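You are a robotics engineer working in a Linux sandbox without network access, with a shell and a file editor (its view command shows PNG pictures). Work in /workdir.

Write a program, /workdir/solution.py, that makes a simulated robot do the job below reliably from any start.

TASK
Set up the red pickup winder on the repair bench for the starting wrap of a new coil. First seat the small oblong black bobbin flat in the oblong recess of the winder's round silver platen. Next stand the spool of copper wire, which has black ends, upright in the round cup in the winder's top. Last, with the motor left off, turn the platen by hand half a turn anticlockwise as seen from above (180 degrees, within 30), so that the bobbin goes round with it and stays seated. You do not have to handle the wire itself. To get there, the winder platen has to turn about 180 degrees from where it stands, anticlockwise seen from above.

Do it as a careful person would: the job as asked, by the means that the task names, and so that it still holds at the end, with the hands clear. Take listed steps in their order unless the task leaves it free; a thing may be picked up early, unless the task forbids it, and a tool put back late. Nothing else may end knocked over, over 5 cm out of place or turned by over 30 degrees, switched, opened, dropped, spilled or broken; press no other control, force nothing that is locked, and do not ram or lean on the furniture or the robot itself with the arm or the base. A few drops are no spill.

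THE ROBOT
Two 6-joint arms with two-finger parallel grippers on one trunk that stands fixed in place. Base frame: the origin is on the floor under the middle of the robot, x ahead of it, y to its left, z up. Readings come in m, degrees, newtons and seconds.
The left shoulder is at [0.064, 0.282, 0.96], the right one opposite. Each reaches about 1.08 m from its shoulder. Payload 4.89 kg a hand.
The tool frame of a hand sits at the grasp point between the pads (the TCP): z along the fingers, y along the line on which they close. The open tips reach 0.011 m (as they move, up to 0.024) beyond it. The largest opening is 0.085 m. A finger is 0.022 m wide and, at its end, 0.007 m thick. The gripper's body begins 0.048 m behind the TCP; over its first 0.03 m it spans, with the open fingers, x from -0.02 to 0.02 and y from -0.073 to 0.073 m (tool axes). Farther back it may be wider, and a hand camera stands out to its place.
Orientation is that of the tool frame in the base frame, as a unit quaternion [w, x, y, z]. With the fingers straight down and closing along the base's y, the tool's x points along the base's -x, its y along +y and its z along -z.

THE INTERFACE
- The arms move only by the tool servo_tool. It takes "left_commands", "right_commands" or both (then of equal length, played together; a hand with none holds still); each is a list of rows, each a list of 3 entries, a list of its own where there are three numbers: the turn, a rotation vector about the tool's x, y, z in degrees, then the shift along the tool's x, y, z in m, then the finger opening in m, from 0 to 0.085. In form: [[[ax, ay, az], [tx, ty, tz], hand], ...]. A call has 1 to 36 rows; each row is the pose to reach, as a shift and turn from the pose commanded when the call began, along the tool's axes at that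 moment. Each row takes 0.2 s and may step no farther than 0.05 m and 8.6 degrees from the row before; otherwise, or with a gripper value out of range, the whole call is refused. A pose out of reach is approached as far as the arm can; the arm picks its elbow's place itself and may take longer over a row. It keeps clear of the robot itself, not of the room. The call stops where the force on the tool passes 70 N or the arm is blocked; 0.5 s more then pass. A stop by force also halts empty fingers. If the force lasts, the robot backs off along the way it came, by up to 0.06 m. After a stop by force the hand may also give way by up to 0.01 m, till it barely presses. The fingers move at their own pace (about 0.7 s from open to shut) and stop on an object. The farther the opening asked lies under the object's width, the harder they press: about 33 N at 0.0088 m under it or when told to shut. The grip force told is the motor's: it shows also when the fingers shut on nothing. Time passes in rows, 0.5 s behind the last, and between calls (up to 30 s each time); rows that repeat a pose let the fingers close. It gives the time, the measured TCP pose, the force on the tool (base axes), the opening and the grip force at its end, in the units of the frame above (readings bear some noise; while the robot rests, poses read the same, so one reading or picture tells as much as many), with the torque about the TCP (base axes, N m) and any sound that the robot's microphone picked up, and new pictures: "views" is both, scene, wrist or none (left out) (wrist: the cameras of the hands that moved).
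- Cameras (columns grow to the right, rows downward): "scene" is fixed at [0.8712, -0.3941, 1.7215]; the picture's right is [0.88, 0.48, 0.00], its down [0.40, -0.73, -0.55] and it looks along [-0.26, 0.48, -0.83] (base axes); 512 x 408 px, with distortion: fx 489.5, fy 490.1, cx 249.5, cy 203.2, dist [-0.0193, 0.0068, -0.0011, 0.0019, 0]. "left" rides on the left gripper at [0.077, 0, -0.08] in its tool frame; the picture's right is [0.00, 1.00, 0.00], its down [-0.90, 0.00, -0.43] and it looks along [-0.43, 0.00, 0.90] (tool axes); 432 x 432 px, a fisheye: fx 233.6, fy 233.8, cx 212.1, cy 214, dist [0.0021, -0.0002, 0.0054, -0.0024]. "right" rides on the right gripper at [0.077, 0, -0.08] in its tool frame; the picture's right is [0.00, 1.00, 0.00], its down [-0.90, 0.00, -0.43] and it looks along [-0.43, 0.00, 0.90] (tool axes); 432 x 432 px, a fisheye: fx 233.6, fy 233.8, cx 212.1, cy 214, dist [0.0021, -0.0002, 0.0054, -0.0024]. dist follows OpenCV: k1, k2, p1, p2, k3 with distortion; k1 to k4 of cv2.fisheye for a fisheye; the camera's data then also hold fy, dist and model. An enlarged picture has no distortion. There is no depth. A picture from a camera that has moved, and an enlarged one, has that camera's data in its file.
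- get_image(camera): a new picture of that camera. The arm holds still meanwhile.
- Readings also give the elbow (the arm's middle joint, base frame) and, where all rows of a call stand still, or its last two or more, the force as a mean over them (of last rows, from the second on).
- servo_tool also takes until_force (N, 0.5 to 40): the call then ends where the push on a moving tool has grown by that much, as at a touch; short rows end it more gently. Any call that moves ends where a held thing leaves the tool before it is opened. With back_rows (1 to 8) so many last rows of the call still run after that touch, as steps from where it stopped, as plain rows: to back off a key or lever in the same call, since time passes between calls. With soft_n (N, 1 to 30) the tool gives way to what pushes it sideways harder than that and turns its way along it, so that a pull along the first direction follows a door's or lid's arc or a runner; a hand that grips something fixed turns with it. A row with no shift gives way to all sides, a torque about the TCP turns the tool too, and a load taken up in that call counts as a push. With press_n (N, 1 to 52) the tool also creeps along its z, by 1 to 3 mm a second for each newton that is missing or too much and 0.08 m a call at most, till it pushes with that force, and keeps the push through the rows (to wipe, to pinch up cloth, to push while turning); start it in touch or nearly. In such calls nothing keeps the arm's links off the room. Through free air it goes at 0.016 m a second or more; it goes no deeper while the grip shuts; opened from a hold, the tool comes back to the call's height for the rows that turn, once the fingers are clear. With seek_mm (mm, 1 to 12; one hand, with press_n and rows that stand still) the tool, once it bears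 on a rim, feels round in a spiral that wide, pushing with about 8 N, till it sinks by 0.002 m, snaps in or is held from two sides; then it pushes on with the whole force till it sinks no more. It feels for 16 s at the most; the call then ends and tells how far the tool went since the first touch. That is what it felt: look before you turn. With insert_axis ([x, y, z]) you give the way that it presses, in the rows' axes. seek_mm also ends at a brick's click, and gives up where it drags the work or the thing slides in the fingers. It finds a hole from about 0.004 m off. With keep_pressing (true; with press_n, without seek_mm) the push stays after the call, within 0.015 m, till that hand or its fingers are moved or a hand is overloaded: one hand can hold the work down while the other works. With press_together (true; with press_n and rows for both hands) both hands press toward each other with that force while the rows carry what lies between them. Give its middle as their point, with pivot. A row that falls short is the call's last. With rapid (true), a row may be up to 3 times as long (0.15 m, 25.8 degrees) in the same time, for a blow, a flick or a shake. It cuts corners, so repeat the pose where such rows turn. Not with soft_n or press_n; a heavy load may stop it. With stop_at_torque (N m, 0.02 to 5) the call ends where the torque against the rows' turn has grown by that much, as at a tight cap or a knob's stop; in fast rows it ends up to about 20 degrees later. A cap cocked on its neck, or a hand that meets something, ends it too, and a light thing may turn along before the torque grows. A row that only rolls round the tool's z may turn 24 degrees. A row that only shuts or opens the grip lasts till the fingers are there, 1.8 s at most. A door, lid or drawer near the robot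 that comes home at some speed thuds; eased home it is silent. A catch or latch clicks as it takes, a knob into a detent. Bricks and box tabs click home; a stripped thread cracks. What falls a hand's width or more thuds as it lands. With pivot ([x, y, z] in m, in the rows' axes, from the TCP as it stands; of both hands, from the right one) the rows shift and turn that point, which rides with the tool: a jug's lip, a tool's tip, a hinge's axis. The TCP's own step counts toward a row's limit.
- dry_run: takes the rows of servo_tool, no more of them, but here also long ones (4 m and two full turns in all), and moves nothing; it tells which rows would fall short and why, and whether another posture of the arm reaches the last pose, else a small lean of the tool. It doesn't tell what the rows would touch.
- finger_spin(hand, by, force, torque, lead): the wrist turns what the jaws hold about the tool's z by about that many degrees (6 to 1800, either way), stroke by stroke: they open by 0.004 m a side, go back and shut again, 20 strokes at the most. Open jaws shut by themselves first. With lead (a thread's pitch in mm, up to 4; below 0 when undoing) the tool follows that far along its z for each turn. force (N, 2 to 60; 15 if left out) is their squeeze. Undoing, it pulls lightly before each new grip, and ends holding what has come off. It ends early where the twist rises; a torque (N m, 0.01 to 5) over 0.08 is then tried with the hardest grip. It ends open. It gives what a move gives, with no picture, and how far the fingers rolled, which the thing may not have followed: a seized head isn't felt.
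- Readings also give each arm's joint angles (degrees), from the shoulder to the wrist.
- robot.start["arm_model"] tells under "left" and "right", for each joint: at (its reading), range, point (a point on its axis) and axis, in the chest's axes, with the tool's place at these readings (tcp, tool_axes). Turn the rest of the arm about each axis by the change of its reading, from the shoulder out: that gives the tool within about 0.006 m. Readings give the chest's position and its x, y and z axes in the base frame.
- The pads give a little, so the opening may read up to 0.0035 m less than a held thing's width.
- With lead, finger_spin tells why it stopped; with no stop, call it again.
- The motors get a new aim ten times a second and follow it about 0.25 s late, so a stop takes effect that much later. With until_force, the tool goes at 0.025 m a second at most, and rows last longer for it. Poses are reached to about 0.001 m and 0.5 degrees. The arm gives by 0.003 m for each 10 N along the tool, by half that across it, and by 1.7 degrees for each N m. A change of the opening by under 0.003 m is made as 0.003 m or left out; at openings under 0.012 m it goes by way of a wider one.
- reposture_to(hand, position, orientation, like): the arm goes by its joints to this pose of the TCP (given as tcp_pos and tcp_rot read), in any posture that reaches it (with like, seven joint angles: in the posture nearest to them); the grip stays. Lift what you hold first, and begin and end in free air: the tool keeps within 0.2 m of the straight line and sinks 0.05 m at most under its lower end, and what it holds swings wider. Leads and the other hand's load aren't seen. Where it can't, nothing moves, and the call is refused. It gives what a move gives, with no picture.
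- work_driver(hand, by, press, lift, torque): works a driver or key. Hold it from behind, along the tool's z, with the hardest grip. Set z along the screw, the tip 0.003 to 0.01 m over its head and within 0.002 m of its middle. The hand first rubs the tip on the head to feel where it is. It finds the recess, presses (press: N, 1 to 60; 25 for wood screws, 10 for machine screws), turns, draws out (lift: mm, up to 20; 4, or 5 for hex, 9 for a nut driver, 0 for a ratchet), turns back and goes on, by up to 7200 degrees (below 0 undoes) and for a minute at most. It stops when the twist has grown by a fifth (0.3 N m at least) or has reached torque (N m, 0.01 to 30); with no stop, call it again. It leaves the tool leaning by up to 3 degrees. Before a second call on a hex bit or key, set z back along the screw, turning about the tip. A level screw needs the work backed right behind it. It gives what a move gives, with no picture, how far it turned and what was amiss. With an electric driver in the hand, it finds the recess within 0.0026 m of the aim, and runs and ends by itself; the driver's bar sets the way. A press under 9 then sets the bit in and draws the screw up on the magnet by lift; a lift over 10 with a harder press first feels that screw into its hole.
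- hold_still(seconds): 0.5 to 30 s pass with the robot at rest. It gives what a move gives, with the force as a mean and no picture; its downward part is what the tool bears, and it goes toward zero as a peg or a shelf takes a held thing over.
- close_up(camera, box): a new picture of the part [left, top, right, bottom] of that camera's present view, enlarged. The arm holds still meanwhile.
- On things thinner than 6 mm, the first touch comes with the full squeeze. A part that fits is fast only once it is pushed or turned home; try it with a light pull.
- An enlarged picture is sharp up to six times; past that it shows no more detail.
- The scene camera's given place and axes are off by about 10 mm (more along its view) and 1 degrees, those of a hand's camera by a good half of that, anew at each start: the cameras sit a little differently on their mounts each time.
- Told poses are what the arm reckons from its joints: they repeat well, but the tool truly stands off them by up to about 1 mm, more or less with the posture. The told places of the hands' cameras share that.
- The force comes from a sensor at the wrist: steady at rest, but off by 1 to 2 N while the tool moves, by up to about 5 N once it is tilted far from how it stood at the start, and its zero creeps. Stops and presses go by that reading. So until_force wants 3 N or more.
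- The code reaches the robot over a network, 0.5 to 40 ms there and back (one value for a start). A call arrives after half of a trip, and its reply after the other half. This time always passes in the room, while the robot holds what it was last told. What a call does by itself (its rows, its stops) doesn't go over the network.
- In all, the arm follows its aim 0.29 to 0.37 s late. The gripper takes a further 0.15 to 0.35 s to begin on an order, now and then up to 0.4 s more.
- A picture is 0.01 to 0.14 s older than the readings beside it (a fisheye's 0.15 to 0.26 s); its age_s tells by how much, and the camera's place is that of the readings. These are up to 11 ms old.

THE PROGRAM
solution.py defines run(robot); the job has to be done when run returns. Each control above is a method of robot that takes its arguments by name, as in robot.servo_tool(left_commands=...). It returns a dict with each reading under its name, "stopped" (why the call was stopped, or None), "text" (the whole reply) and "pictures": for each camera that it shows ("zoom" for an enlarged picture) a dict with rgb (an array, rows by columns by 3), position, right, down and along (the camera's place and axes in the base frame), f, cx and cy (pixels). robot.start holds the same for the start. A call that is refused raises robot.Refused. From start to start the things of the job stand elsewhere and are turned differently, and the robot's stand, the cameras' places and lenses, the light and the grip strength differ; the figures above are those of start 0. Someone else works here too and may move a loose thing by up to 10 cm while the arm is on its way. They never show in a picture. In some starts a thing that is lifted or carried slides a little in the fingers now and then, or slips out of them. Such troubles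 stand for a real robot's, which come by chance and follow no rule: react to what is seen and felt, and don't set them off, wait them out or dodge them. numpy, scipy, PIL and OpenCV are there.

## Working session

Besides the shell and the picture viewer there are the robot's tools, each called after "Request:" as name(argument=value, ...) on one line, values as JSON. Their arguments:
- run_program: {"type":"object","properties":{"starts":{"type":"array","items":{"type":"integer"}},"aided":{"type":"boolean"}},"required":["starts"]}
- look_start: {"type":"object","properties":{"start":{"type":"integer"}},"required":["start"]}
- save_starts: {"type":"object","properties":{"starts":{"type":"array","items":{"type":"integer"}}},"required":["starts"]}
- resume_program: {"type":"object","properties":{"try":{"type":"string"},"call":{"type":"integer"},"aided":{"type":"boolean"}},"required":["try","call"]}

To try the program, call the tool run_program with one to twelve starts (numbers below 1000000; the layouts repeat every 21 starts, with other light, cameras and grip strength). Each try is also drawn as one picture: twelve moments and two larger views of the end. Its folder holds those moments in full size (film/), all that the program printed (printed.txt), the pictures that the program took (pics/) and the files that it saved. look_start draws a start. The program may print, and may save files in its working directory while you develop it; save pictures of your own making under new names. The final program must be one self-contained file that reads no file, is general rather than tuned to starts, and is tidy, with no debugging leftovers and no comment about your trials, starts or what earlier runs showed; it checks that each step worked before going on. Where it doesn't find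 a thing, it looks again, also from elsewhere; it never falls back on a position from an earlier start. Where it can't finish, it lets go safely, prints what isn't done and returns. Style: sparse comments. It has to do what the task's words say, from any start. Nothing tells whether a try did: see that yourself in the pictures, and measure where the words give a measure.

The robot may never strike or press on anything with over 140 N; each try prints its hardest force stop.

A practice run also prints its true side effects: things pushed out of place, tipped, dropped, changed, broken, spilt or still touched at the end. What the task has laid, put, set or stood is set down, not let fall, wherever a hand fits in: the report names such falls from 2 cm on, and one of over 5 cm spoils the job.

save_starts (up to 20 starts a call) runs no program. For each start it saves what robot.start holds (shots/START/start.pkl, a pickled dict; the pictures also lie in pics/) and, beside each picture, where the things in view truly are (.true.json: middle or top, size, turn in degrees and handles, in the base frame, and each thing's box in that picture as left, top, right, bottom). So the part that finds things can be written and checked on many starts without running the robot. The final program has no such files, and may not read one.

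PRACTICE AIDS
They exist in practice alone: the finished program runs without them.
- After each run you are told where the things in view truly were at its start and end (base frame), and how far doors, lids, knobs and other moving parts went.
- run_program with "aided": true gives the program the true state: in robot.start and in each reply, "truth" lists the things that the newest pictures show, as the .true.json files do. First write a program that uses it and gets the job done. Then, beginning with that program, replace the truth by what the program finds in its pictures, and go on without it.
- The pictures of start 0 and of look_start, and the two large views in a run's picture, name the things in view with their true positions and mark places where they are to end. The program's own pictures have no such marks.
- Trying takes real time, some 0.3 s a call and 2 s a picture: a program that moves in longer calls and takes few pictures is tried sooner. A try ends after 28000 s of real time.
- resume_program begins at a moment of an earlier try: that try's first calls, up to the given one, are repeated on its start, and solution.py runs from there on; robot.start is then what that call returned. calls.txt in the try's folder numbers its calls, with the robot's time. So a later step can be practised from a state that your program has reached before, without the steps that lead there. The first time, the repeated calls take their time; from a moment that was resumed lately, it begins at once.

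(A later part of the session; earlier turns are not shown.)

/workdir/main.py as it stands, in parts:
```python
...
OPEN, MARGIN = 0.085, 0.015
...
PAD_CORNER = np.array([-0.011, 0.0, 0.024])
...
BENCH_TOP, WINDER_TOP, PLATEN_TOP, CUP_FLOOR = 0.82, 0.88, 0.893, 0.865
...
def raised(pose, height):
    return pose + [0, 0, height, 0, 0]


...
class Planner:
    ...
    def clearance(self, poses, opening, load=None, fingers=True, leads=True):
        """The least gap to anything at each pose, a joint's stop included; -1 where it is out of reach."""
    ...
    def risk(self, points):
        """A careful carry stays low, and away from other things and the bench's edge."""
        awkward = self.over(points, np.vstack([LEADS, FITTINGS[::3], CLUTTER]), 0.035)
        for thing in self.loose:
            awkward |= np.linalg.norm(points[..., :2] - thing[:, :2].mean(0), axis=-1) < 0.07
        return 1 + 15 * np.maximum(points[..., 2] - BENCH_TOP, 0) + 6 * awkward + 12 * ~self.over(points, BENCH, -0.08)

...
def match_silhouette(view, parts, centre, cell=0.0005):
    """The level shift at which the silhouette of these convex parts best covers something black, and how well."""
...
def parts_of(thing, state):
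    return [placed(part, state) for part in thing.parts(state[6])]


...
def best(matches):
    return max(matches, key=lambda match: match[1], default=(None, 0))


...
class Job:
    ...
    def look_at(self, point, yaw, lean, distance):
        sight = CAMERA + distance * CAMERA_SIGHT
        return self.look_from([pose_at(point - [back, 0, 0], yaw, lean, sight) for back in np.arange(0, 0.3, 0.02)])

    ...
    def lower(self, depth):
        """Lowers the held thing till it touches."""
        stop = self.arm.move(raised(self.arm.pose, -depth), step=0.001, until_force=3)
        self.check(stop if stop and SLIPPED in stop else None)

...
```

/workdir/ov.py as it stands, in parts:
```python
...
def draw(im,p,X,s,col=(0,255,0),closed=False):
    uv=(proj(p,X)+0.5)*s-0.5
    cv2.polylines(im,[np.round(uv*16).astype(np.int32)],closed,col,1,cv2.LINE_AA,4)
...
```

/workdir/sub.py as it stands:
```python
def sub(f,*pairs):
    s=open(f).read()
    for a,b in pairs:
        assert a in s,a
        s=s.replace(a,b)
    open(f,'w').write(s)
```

```bash
cd /workdir && cat src/c_see.py src/d_find.py
```

```text
def ring(radius, z, n=40):
    angles = np.arange(n) * 2 * np.pi / n
    return np.stack([radius * np.cos(angles), radius * np.sin(angles), np.full(n, z)], 1)


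def oblong(length, width, z, end=0.0):
    """A plate with one round and one blunt end; end is 1 where the round one points along x, -1 where against."""
    around = ring(1.0, 0, 20) @ spin(9).T
    side = np.sign(around)
    radius = width * (0.36 + 0.14 * end * side[:, :1])
    return side * ([length / 2, width / 2, 0] - radius) + radius * around + z * UP


def ramp(values, low, high):
    return np.clip((values - low) / (high - low), 0, 1)


def paleness(rgb):
    """High on wood, red paint and copper; low on black things, even where they glare."""
    return rgb[..., 0] - 0.75 * rgb[..., 2]


def redness(rgb):
    return 250 * (rgb[..., 0] - rgb[..., 1]) / (rgb.sum(-1) + 30)


def brightness(rgb):
    return rgb.mean(-1)


class View:
    """A picture from the hand's camera; mount is the shared estimate of how that camera really sits."""

    def __init__(self, picture, arm, mount):
        self.picture, self.mount = picture, mount
        self.rgb = picture["rgb"].astype(np.float32)
        self.told = np.array(picture["position"]), np.stack([picture[k] for k in ("right", "down", "along")], 1)
        self.tcp, self.tool = arm.pose[:3], arm.axes
        self.fingers = hand_spheres(arm.opening)[:14]

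    def camera(self):
        origin, axes = self.told
        return origin + axes @ self.mount[:3], axes @ Rotation.from_rotvec(self.mount[3:]).as_matrix()

    def project(self, points):
        origin, axes = self.camera()
        local = (points - origin) @ axes
        p = self.picture
        off = np.hypot(local[..., 0], local[..., 1]) + 1e-12
        angle = np.arctan2(off, local[..., 2])
        scale = angle * np.polyval([*p["dist"][::-1], 1], np.minimum(angle, 1.2) ** 2) / off
        return local[..., :2] * scale[..., None] * [p["f"], p["fy"]] + [p["cx"], p["cy"]]

    def sample(self, image, pixels):
        return cv2.remap(image, pixels.astype(np.float32), None, cv2.INTER_LINEAR, borderMode=cv2.BORDER_REPLICATE)

    def shows(self, points, margin=0.0):
        pixels, size = self.project(points), np.array(self.rgb.shape[1::-1])
        seen = ((pixels > 2) & (pixels < size - 3)).all(-1) & (np.linalg.norm(pixels - size / 2, axis=-1) < 0.56 * size[0])
        origin = self.camera()[0]
        rays = unit(points - origin)
        for sphere in self.fingers:
            centre = self.tcp + self.tool @ sphere[:3] - origin
            along = rays @ centre
            seen &= (along < 0) | (centre @ centre - along ** 2 > (sphere[3] + margin) ** 2)
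        return seen

    def plan(self, centre, half, cell, margin=0.004):
        """The picture laid onto the level plane through centre: colours, what of it is seen, and the points."""
        steps = np.arange(-int(half / cell), int(half / cell) + 1) * cell
        points = centre + np.stack(np.meshgrid(steps, steps, [0.0]), -1)[:, :, 0]
        return self.sample(self.rgb, self.project(points)), self.shows(points, margin), points


def calibrate(views, centre):
    """The camera's shift and turn on its mount, from features that several views share."""
    sift, found = cv2.SIFT_create(contrastThreshold=0.02), []
    for view in views:
        rgb, seen, points = view.plan(centre, 0.22, 0.0007, margin=0.012)
        grey = cv2.createCLAHE(2.0, (4, 4)).apply(brightness(rgb).astype(np.uint8))
        keys, codes = sift.detectAndCompute(grey, seen.astype(np.uint8))
        places = points[0, 0] + np.array([(*key.pt, 0) for key in keys]).reshape(-1, 3) * 0.0007
        origin, axes = view.camera()
        found.append((places, codes, unit(places - origin) @ axes))
    pairs = [(i, j, *found[i][2][a.queryIdx], *found[j][2][a.trainIdx])
             for i, j in itertools.combinations(range(len(views)), 2) if min(len(found[i][0]), len(found[j][0])) > 2
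             for a, b in cv2.BFMatcher().knnMatch(found[i][1], found[j][1], k=2)
             if a.distance < 0.75 * b.distance
             and np.linalg.norm(found[i][0][a.queryIdx] - found[j][0][a.trainIdx]) < 0.05]
    pairs = np.array(pairs).reshape(-1, 8)
    i, j = pairs[:, :2].T.astype(int)
    told_origins, told_axes = (np.array(part) for part in zip(*(view.told for view in views)))

    def errors(mount):
        origins = told_origins + told_axes @ mount[:3]
        axes = told_axes @ Rotation.from_rotvec(mount[3:]).as_matrix()
        a, b = np.einsum("nij,nj->ni", axes[i], pairs[:, 2:5]), np.einsum("nij,nj->ni", axes[j], pairs[:, 5:])
        base = origins[j] - origins[i]
        spread = np.sqrt((np.cross(base, a) ** 2 + np.cross(base, b) ** 2).sum(1))
        return np.r_[233 * (base * np.cross(a, b)).sum(1) / spread, mount * [50, 50, 50, 30, 30, 30]]

    mount = np.zeros(6)
    for scale in (3, 1, 0.4):
        mount = least_squares(errors, mount, loss="cauchy", f_scale=scale, x_scale=0.01).x
    return mount, int((np.abs(errors(mount)[:-6]) < 1).sum())


def outline_edges(view, image, corners, reach, least):
    """Points along the projected outline of corners, each with the nearest edge where the image rises outwards."""
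    pixels = view.project(corners)
    hull = cv2.convexHull(pixels.astype(np.float32), returnPoints=False)[:, 0]
    sides = pixels[np.roll(hull, -1)] - pixels[hull]
    ends = np.r_[0, np.cumsum(np.linalg.norm(sides, axis=1))]
    at = (np.arange(96) + 0.5) * ends[-1] / 96
    side = np.searchsorted(ends, at) - 1
    share = (at - ends[side]) / (ends[side + 1] - ends[side])
    weights = np.zeros((96, len(corners)))
    weights[np.arange(96), hull[side]], weights[np.arange(96), np.roll(hull, -1)[side]] = 1 - share, share
    points = weights @ corners
    start, normals = view.project(points), unit(sides[side] @ [[0, -1], [1, 0]])
    scale = view.picture["f"] / np.linalg.norm(corners.mean(0) - view.camera()[0])
    span = int(max(reach * scale, 2) * 2)
    offsets = np.arange(-span - 4, span + 5) / 2
    profiles = view.sample(image, start[:, None] + offsets[:, None] * normals[:, None])
    rise = profiles[:, 6:] - profiles[:, :-6]
    offsets = offsets[3:-3]
    best = 1 + (rise * np.exp(-(offsets / span) ** 2))[:, 1:-1].argmax(1)
    before, peak, after = (rise[np.arange(96), best + k] for k in (-1, 0, 1))
    shift = offsets[best] + np.clip((before - after) / np.minimum(before - 2 * peak + after, -1e-6), -1, 1) / 4
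    seen = view.shows(points, 0.002)
    keep = seen & (peak > least)
    return weights[keep], (start + shift[:, None] * normals)[keep], normals[keep], scale, seen.sum()


def fit_outline(view, feature, place, guess, slack, reaches, least):
    """Fits the parameters of place(), which gives a solid's corners, to its outline in the view.

    slack is how far each may plausibly lie from its guess. Also returns the share of the outline that fits.
    """
    image = cv2.GaussianBlur(feature(view.rgb), (0, 0), 0.8)
    guess, slack = np.array(guess, float), np.array(slack, float)
    x = guess
    for reach in reaches:
        weights, targets, normals, scale, visible = outline_edges(view, image, place(x), reach, least)

        def errors(x):
            gaps = ((view.project(weights @ place(x)) - targets) * normals).sum(1) / max(scale * 0.0005, 0.6)
            return np.r_[gaps, (x - guess) / slack]

        x = least_squares(errors, x, loss="cauchy", f_scale=max(reach / 0.003, 0.7), x_scale=slack, max_nfev=25).x
    return x, (np.abs(errors(x)[:-len(x)]) < 1.5).sum() / max(visible, 48)


def best_matches(images, seen, allowed, outline, cell, yaws):
    """A few (cell, yaw, score) where one of the images is high within the outline and low on a band round it."""
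    half = int(np.abs(outline).max() / cell * 1.2) + 6
    layers, scores = np.float32([seen, *(image * seen for image in images)]), []
    for yaw in yaws:
        shape = np.zeros((2 * half + 1, 2 * half + 1), np.uint8)
        cv2.fillConvexPoly(shape, np.int32(((outline @ spin(yaw).T)[:, :2] / cell + half) * 16), 1, shift=4)
        away = cv2.distanceTransform(1 - shape, cv2.DIST_L2, 3) * cell
        core, band = (fftconvolve(layers, np.float32([part / part.sum()]), "same", axes=(1, 2))
                      for part in (cv2.erode(shape, None), (away > 0.003) & (away < 0.012)))
        scores.append((core[1:] * (band[0] - band[1:])).max(0) / np.maximum(core[0], 0.7) / np.maximum(band[0], 0.7))
    score, which = np.max(scores, 0), np.argmax(scores, 0)
    peaks = np.argwhere((score == cv2.dilate(score, np.ones((11, 11)))) & allowed & (score > 0.2))
    peaks = sorted(map(tuple, peaks), key=lambda cell: -score[cell])[:3]
    return [(cell, yaws[which[cell]], score[cell]) for cell in peaks]


def match_silhouette(view, parts, centre, cell=0.0005):
    """The level shift at which the silhouette of these convex parts best covers something black, and how well."""
    origin, shape = view.camera()[0], np.zeros((221, 221), np.float32)
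    for part in parts:
        cast = origin + (part - origin) * (centre[2] - origin[2]) / (part[:, 2:] - origin[2])
        cv2.fillConvexPoly(shape, cv2.convexHull(np.int32((cast - centre)[:, :2] / cell + 110.5)), 1)
    edges = lambda image: cv2.GaussianBlur(image, (0, 0), 4) - cv2.GaussianBlur(image, (0, 0), 1.5)
    pale = paleness(view.plan(centre, 126.5 * cell, cell)[0])
    _, score, _, place = cv2.minMaxLoc(cv2.matchTemplate(edges(pale), -edges(shape), cv2.TM_CCORR_NORMED))
    return (np.array(place) - 16) * cell, score


def line_direction(image, seen, points, yaws):
    """The yaw along which the edges in a plan picture line up best."""
    down, right = np.gradient(cv2.GaussianBlur(image, (0, 0), 1.0))
    cell = points[0, 1, 0] - points[0, 0, 0]
    where = (points[seen] - points[0, 0])[:, :2] / cell
    slope = np.stack([right[seen], down[seen]], 1)
    slope /= np.sqrt(np.linalg.norm(slope, axis=1, keepdims=True) + 1)

    def sharpness(yaw):
        normal = spin(yaw)[:2, 1]
        across = where @ normal
        sums = np.bincount(np.int32((across - across.min()) * 8 + 0.5), slope @ normal)
        return (gaussian_filter1d(sums, 6, mode="constant") ** 2).sum()

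    yaw = max(yaws, key=sharpness)
    return max(yaw + np.arange(-1.5, 1.6, 0.1), key=sharpness)


class Bobbin:
    """A thing's state is (x, y, z, yaw, pitch, roll, end) of its middle.

    Grasps come in groups of (lean, opening, turns from the thing's yaw, offsets along it), the best first.
    """
    name, half, width, seat_depth = "bobbin", 0.009, 0.016, 0.0095
    face, face_height, yaws, sure = oblong(0.076, 0.020, 0), 0.0, range(0, 180, 10), 0.6
    slack = [0.02, 0.02, 0.0001, 20, 0.05, 0.05, 0.5]
    spheres = np.array([[x, 0, 0, 0.012] for x in (-0.03, -0.01, 0.01, 0.03)])
    hover, low, gate, slide = 0.075, 0.024, np.array([-0.036, 0, 0.03]), 0.006
    shifts = (0, 0), (0, 0), (0, 1.5), (0, -1.5), (1.5, 0), (-1.5, 0), (1.5, 1.5), (-1.5, -1.5), (1.5, -1.5), (-1.5, 1.5)
    makeshifts = ([(lean, opening, (0, 180), offsets) for opening in (0.036, 0.029)
                   for offsets in ((0, 0.012, -0.012), (0.024, -0.024)) for lean in (55, 40, 20, 0, -15, -30)]
                  + [(lean, OPEN, (90, -90), [0]) for lean in (20, 0, -20, 40)])

    @staticmethod
    @functools.lru_cache(8)
    def parts(end):
        sizes = (0.080, 0.022, -0.009, -0.007), (0.059, 0.008, -0.007, 0.007), (0.0675, 0.0165, 0.007, 0.009)
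        return [np.vstack([oblong(length, width, z, end) for z in heights]) for length, width, *heights in sizes]

    @staticmethod
    def grasps(state):
        """Upright, it is taken by its sides; fallen over, by its ends, to be tipped back."""
        if is_upright(state):
            return [(lean, opening, (0, 180), [0]) for opening in (0.052, 0.036) for lean in (55, 50, 60)]
        return [(-35, OPEN, [turn for turn in (90, -90) if abs(wrap(state[5] + turn)) < abs(state[5])], [0])]

    @staticmethod
    def contact(state, turn, lean):
        """A point of the thing, and where on the pads it belongs."""
        if turn % 180:
            return placed(np.array([0, 0, 0.008 if is_upright(state) else -0.008]), state), [0.003, 0, 0.0095]
        return state[:3] - 0.0045 * UP, PAD_CORNER * [np.sign(lean), 1, 1]


class Spool:
    name, half, width, seat_depth = "spool", 0.027, 0.053, 0.015
    face, face_height, yaws, sure = ring(0.027, 0), 0.027, [0], 0.42
    slack = [0.02, 0.02, 0.005, 0.001, 0.05, 0.05, 0.01]
    spheres = np.c_[np.vstack([ring(0.018, -0.016, 6), ring(0.018, 0.016, 6)]), np.full(12, 0.012)]
    hover, low, gate, slide = 0.09, 0.042, np.array([0, 0, 0.04]), 0.012
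    shifts = (0, 0), (-2.5, 0), (2.5, 0), (0, 0), (-5, 0), (5, 0), (0, 2), (0, -2), (-3, 2), (3, -2), (-3, -2), (3, 2)
    makeshifts = [(lean, OPEN, range(0, 360, 15), [0]) for lean in (40, 30, 20, 10, 0, -15, -30)]

    @staticmethod
    def parts(_):
        return [np.vstack([ring(0.0264, 0.027), ring(0.0264, 0.0245)])]

    @staticmethod
    def grasps(_):
        return [(lean, OPEN, range(0, 360, 15), [0]) for lean in (50, 55, 45, 60)]

    @staticmethod
    def contact(state, *_):
        return state[:3] + 0.019 * UP, [0, 0, 0]


def resting(point, yaw=0.0, roll=0.0):
    return np.r_[point, yaw, 0, roll, 0]


def is_upright(state):
    return abs(state[5]) < 45


def placed(points, state):
    return points @ Rotation.from_euler("ZYX", state[3:6], degrees=True).as_matrix().T + state[:3]


def parts_of(thing, state):
    return [placed(part, state) for part in thing.parts(state[6])]


def spheres_of(thing, state):
    return np.c_[placed(thing.spheres[:, :3], state), thing.spheres[:, 3]]


def best(matches):
    return max(matches, key=lambda match: match[1], default=(None, 0))


def fit_thing(view, thing, guess, slack, reaches=(0.006, 0.003, 0.0015)):
    state, share = fit_outline(view, paleness, lambda x: np.vstack(parts_of(thing, x)), guess, slack, reaches, least=6)
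    if not is_upright(guess):
        state[:3] = guess[:3]
        state[:2] += match_silhouette(view, parts_of(thing, state), state[:3])[0]
    return state, share


def find_thing(view, thing, middle, half, allowed):
    """(state, merit) of black outlines of the thing's shape, resting on the level plane through middle."""
    rgb, seen, points = view.plan(middle + (thing.half + thing.face_height) * UP, half, 0.003)
    black = ramp(paleness(rgb) / np.percentile(paleness(view.rgb), 85), 0.6, 0.3) * ramp(redness(rgb), 50, 30)
    filled = cv2.morphologyEx(black, cv2.MORPH_CLOSE, cv2.getStructuringElement(cv2.MORPH_ELLIPSE, (7, 7)))
    steep = unit(view.camera()[0] - points)[..., 2] > 0.67
    slack, found = np.r_[0.02, 0.02, 0.0001, thing.slack[3:]], []
    for cell, yaw, score in best_matches((black, filled), seen, allowed(points) & steep, thing.face, 0.003, thing.yaws):
        state, share = fit_thing(view, thing, resting(points[cell] - thing.face_height * UP, yaw), slack)
        found.append((state, score * share))
    return found


def with_roll(view, state, merit, level):
    """Refines a match for the bobbin by how it lies: upright, upside down or on either side."""
    options = [np.r_[state[:2], level + Bobbin.half, state[3:5], roll, state[6]] for roll in (0, 180, 100, -100)]
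    lying, score = best((x, match_silhouette(view, parts_of(Bobbin, x), x[:3])[1] + 0.04 * (x[5] != 0)) for x in options)
    return state if is_upright(lying) else fit_thing(view, Bobbin, lying, Bobbin.slack)[0], max(merit, score)


def find_platen(view):
    """The centre of a grey disc on a red top, or None."""
    rgb, seen, points = view.plan(np.array([0.85, 0.05, PLATEN_TOP]), 0.45, 0.003)
    for cell, _, score in best_matches([ramp(redness(rgb), 70, 35)], seen, True, ring(0.055, 0), 0.003, [0]):
        centre, share = fit_disc(view, redness, points[cell], PLATEN_RADIUS, (0.012, 0.006, 0.004))
        if score > 0.3 and share > 0.6:
            return centre
    return None


def fit_disc(view, feature, guess, radius, reaches=(0.009, 0.004, 0.002, 0.0015)):
    place = lambda x: ring(x[2], guess[2]) + [x[0], x[1], 0]
    x, share = fit_outline(view, feature, place, [*guess[:2], radius], [0.02, 0.02, 0.001], reaches, least=3)
    return np.r_[x[:2], guess[2]], share


def range_error(view, platen):
    """The shift of the camera along its line of sight that gives the platen its true size."""
    place = lambda x: ring(PLATEN_RADIUS, 0) + x
    centre = fit_outline(view, redness, place, platen, [0.02] * 3, (0.004, 0.002, 0.0015), least=3)[0]
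    origin, axes = view.camera()
    return (centre - origin) @ axes * np.clip(platen[2] - centre[2], -0.005, 0.005) / (centre - origin)[2]


def winder_yaw(view, platen):
    rgb, seen, points = view.plan(np.r_[platen[:2] - [0.025, 0.055], WINDER_TOP], 0.17, 0.001)
    return line_direction(redness(rgb), seen, points, np.arange(60, 120, 1.5)) - 90


def recess_yaw(view, platen, near):
    rgb, seen, points = view.plan(platen + 0.009 * UP, 0.05, 0.0005)
    seen &= np.linalg.norm(points - platen, axis=2) < 0.045
    return near + wrap(line_direction(brightness(rgb), seen, points, np.arange(0, 180, 1.5)) - near, 180)
```

```bash
cd /workdir && cat src/e_job.py
```

```text
class Job:
    def __init__(self, robot):
        self.robot, self.arm, self.planner = robot, Arm(robot, "left"), Planner(robot.start)
        self.mount = np.zeros(6)
        self.seats, self.known, self.blocked = {}, {}, [np.zeros(5)]
        self.held = self.hold = self.first_yaw = None

    def on_bench(self, x, y, z):
        platen, yaw = self.planner.winder
        return platen * [1, 1, 0] + spin(yaw) @ [x, y, z]

    def level(self, points):
        """The height of what lies under each point."""
        on_platen = np.linalg.norm((points[..., :3] - self.planner.winder[0])[..., :2], axis=-1) < PLATEN_RADIUS
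        return np.where(on_platen, PLATEN_TOP, np.where(self.planner.over(points, WINDER), WINDER_TOP, BENCH_TOP))

    def avoid_all_but(self, thing):
        self.planner.loose = [spheres_of(other, state) for other, state in self.known.items() if other is not thing]

    def travel(self, goal):
        self.avoid_all_but(self.held)
        way = self.planner.route(self.arm.pose, goal, max(self.arm.opening, self.arm.grip), self.load())
        if way is None:
            raise Trouble("there is no free way for the arm")
        self.check(self.arm.follow(way, 0.025 if self.held else 0.035))

    def check(self, stop=None):
        thing = self.held
        if thing and (self.arm.opening < thing.width / 2 or SLIPPED in (stop or "")):
            self.known[thing], self.held = self.carried(), None
            raise Trouble(f"the {thing.name} is not in the fingers")
        if stop:
            raise Trouble(stop)

    def look(self):
        return View(self.robot.get_image(camera="left")["pictures"]["left"], self.arm, self.mount)

    def look_from(self, poses, gap=0.03):
        """A view from the first of the poses that is free."""
        self.avoid_all_but(None)
        free = np.array(poses)[self.planner.clearance(np.array(poses), OPEN) > gap]
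        if not len(free):
            raise Trouble("there is no room to look")
        self.travel(free[0])
        return self.look()

    def look_at(self, point, yaw, lean, distance):
        sight = CAMERA + distance * CAMERA_SIGHT
        return self.look_from([pose_at(point - [back, 0, 0], yaw, lean, sight) for back in np.arange(0, 0.3, 0.02)])

    def look_down_on(self, point, height):
        now = self.planner.unwound(self.arm.pose)[3]
        ways = sorted(itertools.product(np.arange(0, 0.2, 0.04), range(90, 331, 30), range(-5, 56, 15)),
                      key=lambda way: 5000 * way[0] + abs(way[1] - now) + 8 * abs(way[2] - 10))
        above = np.r_[point[:2], self.level(point) + height]
        return self.look_from([pose_at(above - [back, 0, 0], yaw, lean, CAMERA) for back, yaw, lean in ways], gap=0.02)

    def look_into_seat(self, thing, height=0.0):
        """The hand is held as for setting down, so that errors of the camera cancel."""
        if thing is Spool:
            pose = pose_at(self.on_bench(*CUP_OFFSET, CUP_FLOOR + 0.08), 315, 50)
        else:
            pose = pose_at(self.on_bench(0, 0, PLATEN_TOP + 0.04), 270 + self.planner.winder[1], 55, PAD_CORNER)
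        return self.look_from([raised(pose, height + more) for more in (0, 0.02, 0.04)], gap=0.002)

    def survey(self):
        """Finds the winder and calibrates the hand's camera on the things around it."""
        self.check(Arm(self.robot, "right").move(np.array([0.36, -0.46, 1.25, 180, 0])))
        views, platen = [], None
        for pose in ([0.50, 0.05, 1.19, 180, 0], [0.60, 0.05, 1.15, 180, -15],
                     [0.58, -0.10, 1.15, 200, -20], [0.58, 0.22, 1.15, 160, -20]):
            if platen is None or len(views) < 2:
                views.append(self.look_from([pose]))
                found = find_platen(views[-1])
                platen = platen if found is None else found
        if platen is None:
            raise Trouble("the winder is not in sight")
        self.planner.winder = platen, 0.0
        middle = self.on_bench(-0.13, -0.02, 0.87)
        for distance in (0.27, 0.23):
            views += [self.look_at(middle, *way, distance) for way in ((120, 10), (180, 15), (225, 25), (270, 35), (310, 50))]
            self.mount[:], matches = calibrate(views, middle)
            if matches > 150:
                break
        platen = fit_disc(views[-2], redness, platen, PLATEN_RADIUS, (0.025, 0.012, 0.006, 0.003))[0]
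        self.planner.winder = platen, winder_yaw(views[-2], platen)
        for thing in (Bobbin, Spool):
            self.measure_seat(thing)
        self.first_yaw = self.seats[Bobbin][3]
        self.find(Spool)

    def measure_seat(self, thing):
        feature, guess, radius = {Bobbin: (redness, self.planner.winder[0], PLATEN_RADIUS),
                                  Spool: (paleness, self.on_bench(*CUP_OFFSET, CUP_FLOOR), 0.029)}[thing]
        for height in (0, 0.015, 0.03):
            view = self.look_into_seat(thing, height)
            centre, share = fit_disc(view, feature, guess, radius)
            if share > 0.6:
                break
        else:
            raise Trouble(f"the seat of the {thing.name} is not in sight")
        self.seats[thing] = resting(centre + thing.half * UP, 315)
        if thing is Bobbin:
            self.mount[:3] += range_error(view, centre)
            self.seats[thing][3] = recess_yaw(view, centre, near=270)

    def spot(self, view, thing):
        """(state, merit) of matches for the thing on the bench, the winder and its platen."""
        over, found = self.planner.over, []
        for x, y, level, half in ((-0.25, 0.05, BENCH_TOP, 0.42), (-0.025, -0.06, WINDER_TOP, 0.2), (0, 0, PLATEN_TOP, 0.12)):
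            found += find_thing(view, thing, self.on_bench(x, y, level), half, lambda points: (
                (self.level(points) == level) & over(points, BENCH) & ~over(points, CLUTTER)))
        return found

    def guesses(self, thing):
        """Where the thing was last, then plain matches while looking round, then the doubtful ones."""
        if thing in self.known:
            yield self.known[thing]
        doubtful = []
        for x, y in ((-0.48, -0.1), (-0.22, -0.15), (-0.48, 0.14), (-0.05, -0.06), (-0.55, 0.32)):
            matches = self.spot(self.look_down_on(self.on_bench(x, y, 0), 0.32), thing)
            yield from (state for state, merit in matches if merit > thing.sure)
            doubtful += [match for match in matches if match[1] <= thing.sure]
        yield from (state for state, _ in sorted(doubtful, key=lambda match: -match[1])[:3])

    def inspect(self, thing, guess):
        view = self.look_down_on(guess, 0.18 + 2 * thing.half)
        return best(with_roll(view, state, merit, self.level(state))
                    if thing is Bobbin and self.level(state) < PLATEN_TOP else (state, merit)
                    for state, merit in self.spot(view, thing))

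    def find(self, thing):
        """The thing's state as seen from close above."""
        found = []
        for guess in self.guesses(thing):
            state, merit = self.inspect(thing, guess)
            if merit > thing.sure / 2 and np.linalg.norm((state - guess)[:2]) > 0.04:
                state, merit = self.inspect(thing, state)
            found.append((state, merit))
            if merit > thing.sure:
                break
        state, merit = best(found)
        if merit < thing.sure / 2:
            raise Trouble(f"the {thing.name} is not in sight")
        self.known[thing] = state
        return state

    def grasp_pose(self, thing, state, turn, offset, lean):
        point, pad = thing.contact(state, turn, lean)
        point += spin(state[3]) @ [offset, 0, 0]
        if self.level(state) == PLATEN_TOP:
            point[2] = max(point[2], PLATEN_TOP + Bobbin.seat_depth + 0.001)
        return self.planner.unwound(pose_at(point, state[3] + turn, lean, pad))

    def choose_grasp(self, thing, state, groups, gap=0.006):
        """(turn, offset, lean, opening) of a free grasp unlike those that were blocked, or None."""
        self.avoid_all_but(thing)
        clearance = self.planner.clearance
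        for lean, opening, turns, offsets in groups:
            ways = list(itertools.product(turns, offsets))
            poses = np.array([self.grasp_pose(thing, state, *way, lean) for way in ways])
            body = np.min([clearance(raised(poses, height), opening, fingers=False) for height in (0, 0.04, 0.09)], 0)
            tips, over = (clearance(raised(poses, height), opening, leads=False) for height in (0, 0.015))
            untried = cdist(poses * POSE_SCALE, self.blocked * POSE_SCALE).min(1) > 0.018
            free = (body > gap) & (over > gap / 2) & (tips > 0) & untried
            merit = 1e4 * np.minimum([body, tips], 0.02).sum(0) - np.abs(poses[:, 3] - self.seats[thing][3])
            if free.any():
                return *ways[np.argmax(np.where(free, merit, -1e3))], lean, opening
        return None

    def pick(self, thing, state, grasp):
        if grasp is None:
            raise Trouble(f"the hand has no room at the {thing.name}")
        *way, lean, opening = grasp
        self.arm.set_grip(opening)
        self.travel(raised(self.grasp_pose(thing, state, *way, lean), thing.hover))
        for height in (thing.low, 0.0):
            if height or lean > -10:
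                state, share = fit_thing(self.look(), thing, state, thing.slack)
                if share < 0.45:
                    raise Trouble(f"the {thing.name} is not where it was seen")
                self.known[thing] = state
            goal = self.grasp_pose(thing, state, *way, lean)
            if self.arm.move(raised(goal, height), step=0.005 + height / 4, until_force=4):
                self.blocked.append(goal)
                raise Trouble(f"the hand is blocked on its way to the {thing.name}")
        self.arm.set_grip(0.0)
        self.held = thing
        self.note_hold(state if thing is Bobbin else resting(state[:3], self.arm.pose[3]))
        widest = np.ptp(np.vstack(parts_of(thing, state)) @ self.arm.axes[:, 1])
        stop = "the fingers have not closed on it"
        if thing.width - 0.003 < self.arm.opening < widest + 0.003:
            stop = self.arm.move(raised(self.arm.pose, 0.022), step=0.005, until_force=10)
        if stop:
            self.blocked += [] if SLIPPED in stop else [goal]
            self.release()
        self.check(stop)

    def note_hold(self, state):
        if abs(wrap(state[3] - self.arm.pose[3])) > 135:
            state = np.r_[state[:3], state[3] + 180, -state[4:]]
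        self.hold = np.r_[(state[:3] - self.arm.pose[:3]) @ self.arm.axes, state[3] - self.arm.pose[3], state[4:]]

    def carried(self):
        return np.r_[self.arm.pose[:3] + self.arm.axes @ self.hold[:3], self.arm.pose[3] + self.hold[3], self.hold[4:]]

    def load(self):
        if self.held is None:
            return None
        spheres = spheres_of(self.held, self.carried())
        return np.c_[(spheres[:, :3] - self.arm.pose[:3]) @ self.arm.axes, spheres[:, 3]]

    def pose_for(self, state, tip=0):
        return pose_at(state[:3], state[3] - self.hold[3], self.arm.pose[4] + abs(tip), self.hold[:3])

    def measure_hold(self):
        """Sees where the held thing is; returns how far it has slid down."""
        thing, view, before = self.held, self.look(), self.carried()
        slack = [0.005, 0.005, 0.01, min(thing.slack[3], 3), 0.3, 0.05, 0.01]
        guesses = [np.r_[before[:3] - sag * thing.half * UP, before[3:]] for sag in (0, 0.3, 0.6, 0.9)]
        state, share = best(fit_thing(view, thing, guess, slack, (0.005, 0.003, 0.002, 0.001)) for guess in guesses)
        if share < 0.5 or self.arm.opening > thing.width + 0.0014:
            raise Trouble(f"the {thing.name} sits badly in the fingers")
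        self.note_hold(state)
        return before[2] - state[2]

    def lower(self, depth):
        """Lowers the held thing till it touches."""
        stop = self.arm.move(raised(self.arm.pose, -depth), step=0.001, until_force=3)
        self.check(stop if stop and SLIPPED in stop else None)

    def release(self):
        self.known[self.held], self.held = self.carried(), None
        self.arm.set_grip(min(self.arm.opening + 0.018, OPEN))
        self.rise()

    def rise(self):
        self.arm.move(raised(self.arm.pose, np.clip(1.0 - self.arm.pose[2], 0, 0.055)), step=0.012)
        self.arm.set_grip(OPEN)

    def put_down(self):
        self.lower(self.arm.pose[2] - BENCH_TOP)
        self.release()

    def set_aside(self, tip=0):
        """Sets the held thing down on clear bench where it can be taken well, rolled by tip degrees."""
        thing, here = self.held, self.carried()
        roll = wrap(here[5] + np.sign(wrap(-here[3] + self.arm.pose[3])) * tip)
        spots = [resting(self.on_bench(x, y, BENCH_TOP + thing.half + 0.007), here[3] + turn, roll)
                 for x in np.arange(-0.56, -0.19, 0.03) for y in np.arange(-0.18, 0.25, 0.03) for turn in range(-90, 91, 30)]
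        spots = [spot for spot in spots if self.planner.risk(spheres_of(thing, spot)).max() < 3]
        self.avoid_all_but(thing)
        for spot in sorted(spots, key=lambda spot: np.linalg.norm((spot - here)[:4] * [1, 1, 0, 0.001])):
            goal = raised(self.pose_for(spot, tip), 0.02)
            roomy = self.planner.clearance(np.array([goal, raised(goal, 0.04)]), OPEN, self.load()).min() > 0.012
            if roomy and self.choose_grasp(thing, spot, thing.grasps(spot)[:1], gap=0.016):
                self.travel(goal)
                return self.put_down()
        raise Trouble("there is no clear place on the bench")

    def let_go(self):
        for way in (self.set_aside, self.put_down):
            try:
                if self.held:
                    return way()
            except Trouble as trouble:
                print(f"While letting go: {trouble}.")
        self.rise()

    def insert(self):
        thing = self.held
        seat = self.seats[thing]
        gate = resting(seat[:3] + spin(self.planner.winder[1]) @ thing.gate, seat[3])
        self.travel(self.pose_for(gate))
        for along, across in thing.shifts:
            self.measure_hold()
            goal = self.pose_for(resting(seat[:3] + spin(seat[3]) @ [along, across, 0] / 1000, seat[3]))
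            above = raised(goal, thing.gate[2])
            self.check(self.arm.move(above, raised(goal, thing.seat_depth + 0.008), step=0.01))
            self.check(self.arm.move(raised(goal, thing.seat_depth + 0.007)))
            self.lower(thing.seat_depth + 0.02)
            pads_over_rim = (self.arm.pose[:3] + self.arm.axes @ PAD_CORNER - seat[:3])[2] + thing.half - thing.seat_depth
            if self.arm.pose[2] - goal[2] < thing.seat_depth - 0.005 or pads_over_rim < 0.0015:
                return self.release()
            self.check(self.arm.move(above, self.pose_for(gate), step=0.012))
        self.set_aside()
        self.measure_seat(thing)

    def is_seated(self, thing):
        seat = self.seats[thing]
        view = self.look_into_seat(thing, 0.02)
        if thing is Spool:
            state, share = fit_thing(view, thing, seat, [0.005, 0.005, 0.01, 0.1, 0.05, 0.05, 0.01])
            return share > 0.5 and np.linalg.norm((state - seat)[:2]) < 0.005 and -0.004 < state[2] - seat[2] < 0.008
        lines = [placed(np.linspace([-0.028, y, z], [0.028, y, z], 15), seat)
                 for y, z in ((0, 0.009), (0.028, -0.009), (-0.028, -0.009))]
        cover, *platen = view.sample(cv2.blur(brightness(view.rgb), (5, 5)), view.project(np.array(lines)))
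        if np.percentile(cover, 85) > 0.78 * np.median(platen):
            return False
        top = lambda x: placed(oblong(0.0675, 0.0165, 0.009), x)
        state, share = fit_outline(self.look_at(seat[:3], 180, -25, 0.22), paleness, top, seat[:6],
                                   [1e-4, 0.002, 0.01, 0.1, 10, 0.1], (0.005, 0.003, 0.0015), least=6)
        return share > 0.25 and state[2] < seat[2] + 0.0045 and abs(state[4]) < 3.5

    def handle(self, thing):
        """Takes the thing up and seats it, or else leaves it better placed for the next try."""
        state = self.find(thing)
        grasp = self.choose_grasp(thing, state, thing.grasps(state))
        self.pick(thing, state, grasp or self.choose_grasp(thing, state, thing.makeshifts))
        if grasp is None:
            self.set_aside()
        elif not is_upright(state):
            self.set_aside(tip=90 if self.arm.opening > 0.074 else 0)
        elif self.measure_hold() > thing.slide:
            self.put_down()
        else:
            self.insert()

    def put(self, thing):
        for _ in range(16):
            near = thing in self.known and np.linalg.norm((self.known[thing] - self.seats[thing])[:2]) < 0.05
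            try:
                if near and self.is_seated(thing):
                    return
                self.handle(thing)
            except Trouble as trouble:
                print(f"With the {thing.name}: {trouble}.")
                self.let_go()
        raise Trouble(f"the {thing.name} could not be seated")

    def stroke(self, start, sweep):
        """Draws the platen round with the shut fingertips, beside the recess."""
        platen = self.seats[Bobbin][:3] - Bobbin.half * UP
        arc = [pose_at(platen + spin(azimuth) @ [0.044, 0, 0], 305, 35, PAD_CORNER)
               for azimuth in np.linspace(start, start + sweep, int(abs(sweep) / 5) + 2)]
        self.arm.set_grip(0.0)
        self.travel(raised(arc[0], 0.04))
        self.check(self.arm.move(raised(arc[0], 0.008), step=0.01))
        self.arm.move(raised(arc[0], -0.006), step=0.001, until_force=4)
        touch = self.arm.pose[2] - arc[0][2]
        if touch < 0.003:
            self.arm.play([raised(pose, touch - 0.001) for pose in arc])
        self.rise()

    def turn(self):
        seat = self.known[Bobbin] = self.seats[Bobbin]
        for _ in range(8):
            left = self.first_yaw + 180 - seat[3]
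            if abs(left) < 10:
                break
            side = 125 if left > 0 else 180
            start = side + wrap(seat[3] + 45 - side, 90)
            sweep = min(left + 1, 92, 230 - start)
            self.stroke(start, sweep)
            seat[3] = recess_yaw(self.look_into_seat(Bobbin), seat[:3] - Bobbin.half * UP, near=seat[3] + sweep / 2)
        turned = seat[3] - self.first_yaw
        print(f"The platen has turned by {turned:.0f} degrees.")
        if abs(180 - turned) > 20:
            raise Trouble("the platen does not follow the fingers")
        for thing in (Bobbin, Spool):
            if not self.is_seated(thing):
                raise Trouble(f"the {thing.name} is no longer seated")


def run(robot):
    job = Job(robot)
    steps = [("finding the things", job.survey), ("seating the bobbin", lambda: job.put(Bobbin)),
             ("standing the spool in its cup", lambda: job.put(Spool)), ("turning the platen", job.turn)]
    try:
        while steps:
            steps[0][1]()
            steps.pop(0)
        job.travel(np.array([0.55, 0.2, 1.12, 270, 30]))
    except (Trouble, robot.Refused) as trouble:
        job.let_go()
        print(f"Stopped: {trouble}.")
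    print("Not done: " + ", ".join(name for name, _ in steps) + "." if steps else "Done.")
```

```bash
cd /workdir && cat sub.py && awk 'length>120 {print FILENAME": "FNR": "length": "$0}' src/*.py
```

```text
def sub(f,*pairs):
    s=open(f).read()
    for a,b in pairs:
        assert a in s,a
        s=s.replace(a,b)
    open(f,'w').write(s)
src/b_arm.py: 98: 127:         nodes = draw(ends.min(0) - [0.1, 0.15, 0, 0, 0] - spread, ends.max(0) + [0.05, 0.1, 0.12 + 0.04 * room, 0, 0] + spread,
src/b_arm.py: 103: 122:                 nodes[100:] = np.where(self.clearance(lower, opening, load)[:, None] > MARGIN + 0.002, lower, nodes[100:])
src/b_arm.py: 104: 125:         exits = [raised(ends, height) - [back, 0, 0, 0, 0] for height in (0.02, 0.04, 0.06, 0.1) for back in (0, 0.05, 0.12)]
src/b_arm.py: 117: 122:                 cost *= np.mean([self.risk(t * nodes[:, None] + (1 - t) * nodes) for t in np.linspace(0.04, 0.96, 12)], 0)
src/b_arm.py: 163: 124:             rows = [[turn.tolist(), shift.tolist(), self.grip] for turn, shift in zip(turns, (part[:, :3] - origin) @ axes)]
src/c_see.py: 61: 123:         seen = ((pixels > 2) & (pixels < size - 3)).all(-1) & (np.linalg.norm(pixels - size / 2, axis=-1) < 0.56 * size[0])
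src/d_find.py: 13: 121:     shifts = (0, 0), (0, 0), (0, 1.5), (0, -1.5), (1.5, 0), (-1.5, 0), (1.5, 1.5), (-1.5, -1.5), (1.5, -1.5), (-1.5, 1.5)
src/d_find.py: 109: 121:     lying, score = best((x, match_silhouette(view, parts_of(Bobbin, x), x[:3])[1] + 0.04 * (x[5] != 0)) for x in options)
src/e_job.py: 83: 126:             views += [self.look_at(middle, *way, distance) for way in ((120, 10), (180, 15), (225, 25), (270, 35), (310, 50))]
src/e_job.py: 112: 126:         for x, y, level, half in ((-0.25, 0.05, BENCH_TOP, 0.42), (-0.025, -0.06, WINDER_TOP, 0.2), (0, 0, PLATEN_TOP, 0.12)):
src/e_job.py: 252: 125:                  for x in np.arange(-0.56, -0.19, 0.03) for y in np.arange(-0.18, 0.25, 0.03) for turn in range(-90, 91, 30)]
src/e_job.py: 284: 122:             pads_over_rim = (self.arm.pose[:3] + self.arm.axes @ PAD_CORNER - seat[:3])[2] + thing.half - thing.seat_depth
```

```bash
cd /workdir && python - <<'EOF'
from sub import sub
sub('src/b_arm.py',
("""        nodes = draw(ends.min(0) - [0.1, 0.15, 0, 0, 0] - spread, ends.max(0) + [0.05, 0.1, 0.12 + 0.04 * room, 0, 0] + spread,
                     (500 + 300 * room, 5))
""","""        nodes = draw(ends.min(0) - [0.1, 0.15, 0, 0, 0] - spread,
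                     ends.max(0) + [0.05, 0.1, 0.12 + 0.04 * room, 0, 0] + spread, (500 + 300 * room, 5))
"""),
("""                nodes[100:] = np.where(self.clearance(lower, opening, load)[:, None] > MARGIN + 0.002, lower, nodes[100:])
""","""                free = self.clearance(lower, opening, load) > MARGIN + 0.002
                nodes[100:][free] = lower[free]
"""),
("""        exits = [raised(ends, height) - [back, 0, 0, 0, 0] for height in (0.02, 0.04, 0.06, 0.1) for back in (0, 0.05, 0.12)]
""","""        exits = [ends + [-back, 0, height, 0, 0] for height in (0.02, 0.04, 0.06, 0.1) for back in (0, 0.05, 0.12)]
"""),
("""                cost *= np.mean([self.risk(t * nodes[:, None] + (1 - t) * nodes) for t in np.linspace(0.04, 0.96, 12)], 0)
""","""                shares = np.linspace(0.04, 0.96, 12)
                cost *= np.mean([self.risk(t * nodes[:, None] + (1 - t) * nodes) for t in shares], 0)
"""),
("""            rows = [[turn.tolist(), shift.tolist(), self.grip] for turn, shift in zip(turns, (part[:, :3] - origin) @ axes)]
""","""            shifts = (part[:, :3] - origin) @ axes
            rows = [[turn.tolist(), shift.tolist(), self.grip] for turn, shift in zip(turns, shifts)]
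"""))
sub('src/c_see.py',
("""        seen = ((pixels > 2) & (pixels < size - 3)).all(-1) & (np.linalg.norm(pixels - size / 2, axis=-1) < 0.56 * size[0])
""","""        seen = ((pixels > 2) & (pixels < size - 3)).all(-1)
        seen &= np.linalg.norm(pixels - size / 2, axis=-1) < 0.56 * size[0]
"""))
sub('src/d_find.py',
("""    shifts = (0, 0), (0, 0), (0, 1.5), (0, -1.5), (1.5, 0), (-1.5, 0), (1.5, 1.5), (-1.5, -1.5), (1.5, -1.5), (-1.5, 1.5)
""","""    shifts = ((0, 0), (0, 0), (0, 1.5), (0, -1.5), (1.5, 0), (-1.5, 0),
              (1.5, 1.5), (-1.5, -1.5), (1.5, -1.5), (-1.5, 1.5))
"""),
("""    lying, score = best((x, match_silhouette(view, parts_of(Bobbin, x), x[:3])[1] + 0.04 * (x[5] != 0)) for x in options)
""","""    lying, score = best((x, match_silhouette(view, parts_of(Bobbin, x), x[:3])[1] + 0.04 * (x[5] != 0))
                        for x in options)
"""))
sub('src/e_job.py',
("""            views += [self.look_at(middle, *way, distance) for way in ((120, 10), (180, 15), (225, 25), (270, 35), (310, 50))]
""","""            for yaw, lean in (120, 10), (180, 15), (225, 25), (270, 35), (310, 50):
                views.append(self.look_at(middle, yaw, lean, distance))
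"""),
("""        for x, y, level, half in ((-0.25, 0.05, BENCH_TOP, 0.42), (-0.025, -0.06, WINDER_TOP, 0.2), (0, 0, PLATEN_TOP, 0.12)):
""","""        tops = (-0.25, 0.05, BENCH_TOP, 0.42), (-0.025, -0.06, WINDER_TOP, 0.2), (0, 0, PLATEN_TOP, 0.12)
        for x, y, level, half in tops:
"""),
("""                 for x in np.arange(-0.56, -0.19, 0.03) for y in np.arange(-0.18, 0.25, 0.03) for turn in range(-90, 91, 30)]
""","""                 for x in np.arange(-0.56, -0.19, 0.03) for y in np.arange(-0.18, 0.25, 0.03)
                 for turn in range(-90, 91, 30)]
"""),
("""            pads_over_rim = (self.arm.pose[:3] + self.arm.axes @ PAD_CORNER - seat[:3])[2] + thing.half - thing.seat_depth
""","""            rim = seat[2] - thing.half + thing.seat_depth
            pads_over_rim = self.arm.pose[2] + self.arm.axes[2] @ PAD_CORNER - rim
"""),
("""            except Trouble as trouble:
                print(f"While letting go: {trouble}.")
""","""            except (Trouble, self.robot.Refused) as trouble:
                print(f"While letting go: {trouble}.")
"""))
EOF
awk 'length>120 {print FILENAME": "FNR": "length": "$0}' src/*.py; sh mk.sh; cmp main.py solution.py && wc -l solution.py; python -m pyflakes solution.py 2>&1 | head
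```

```text
1030 solution.py
python3.13: No module named pyflakes
```

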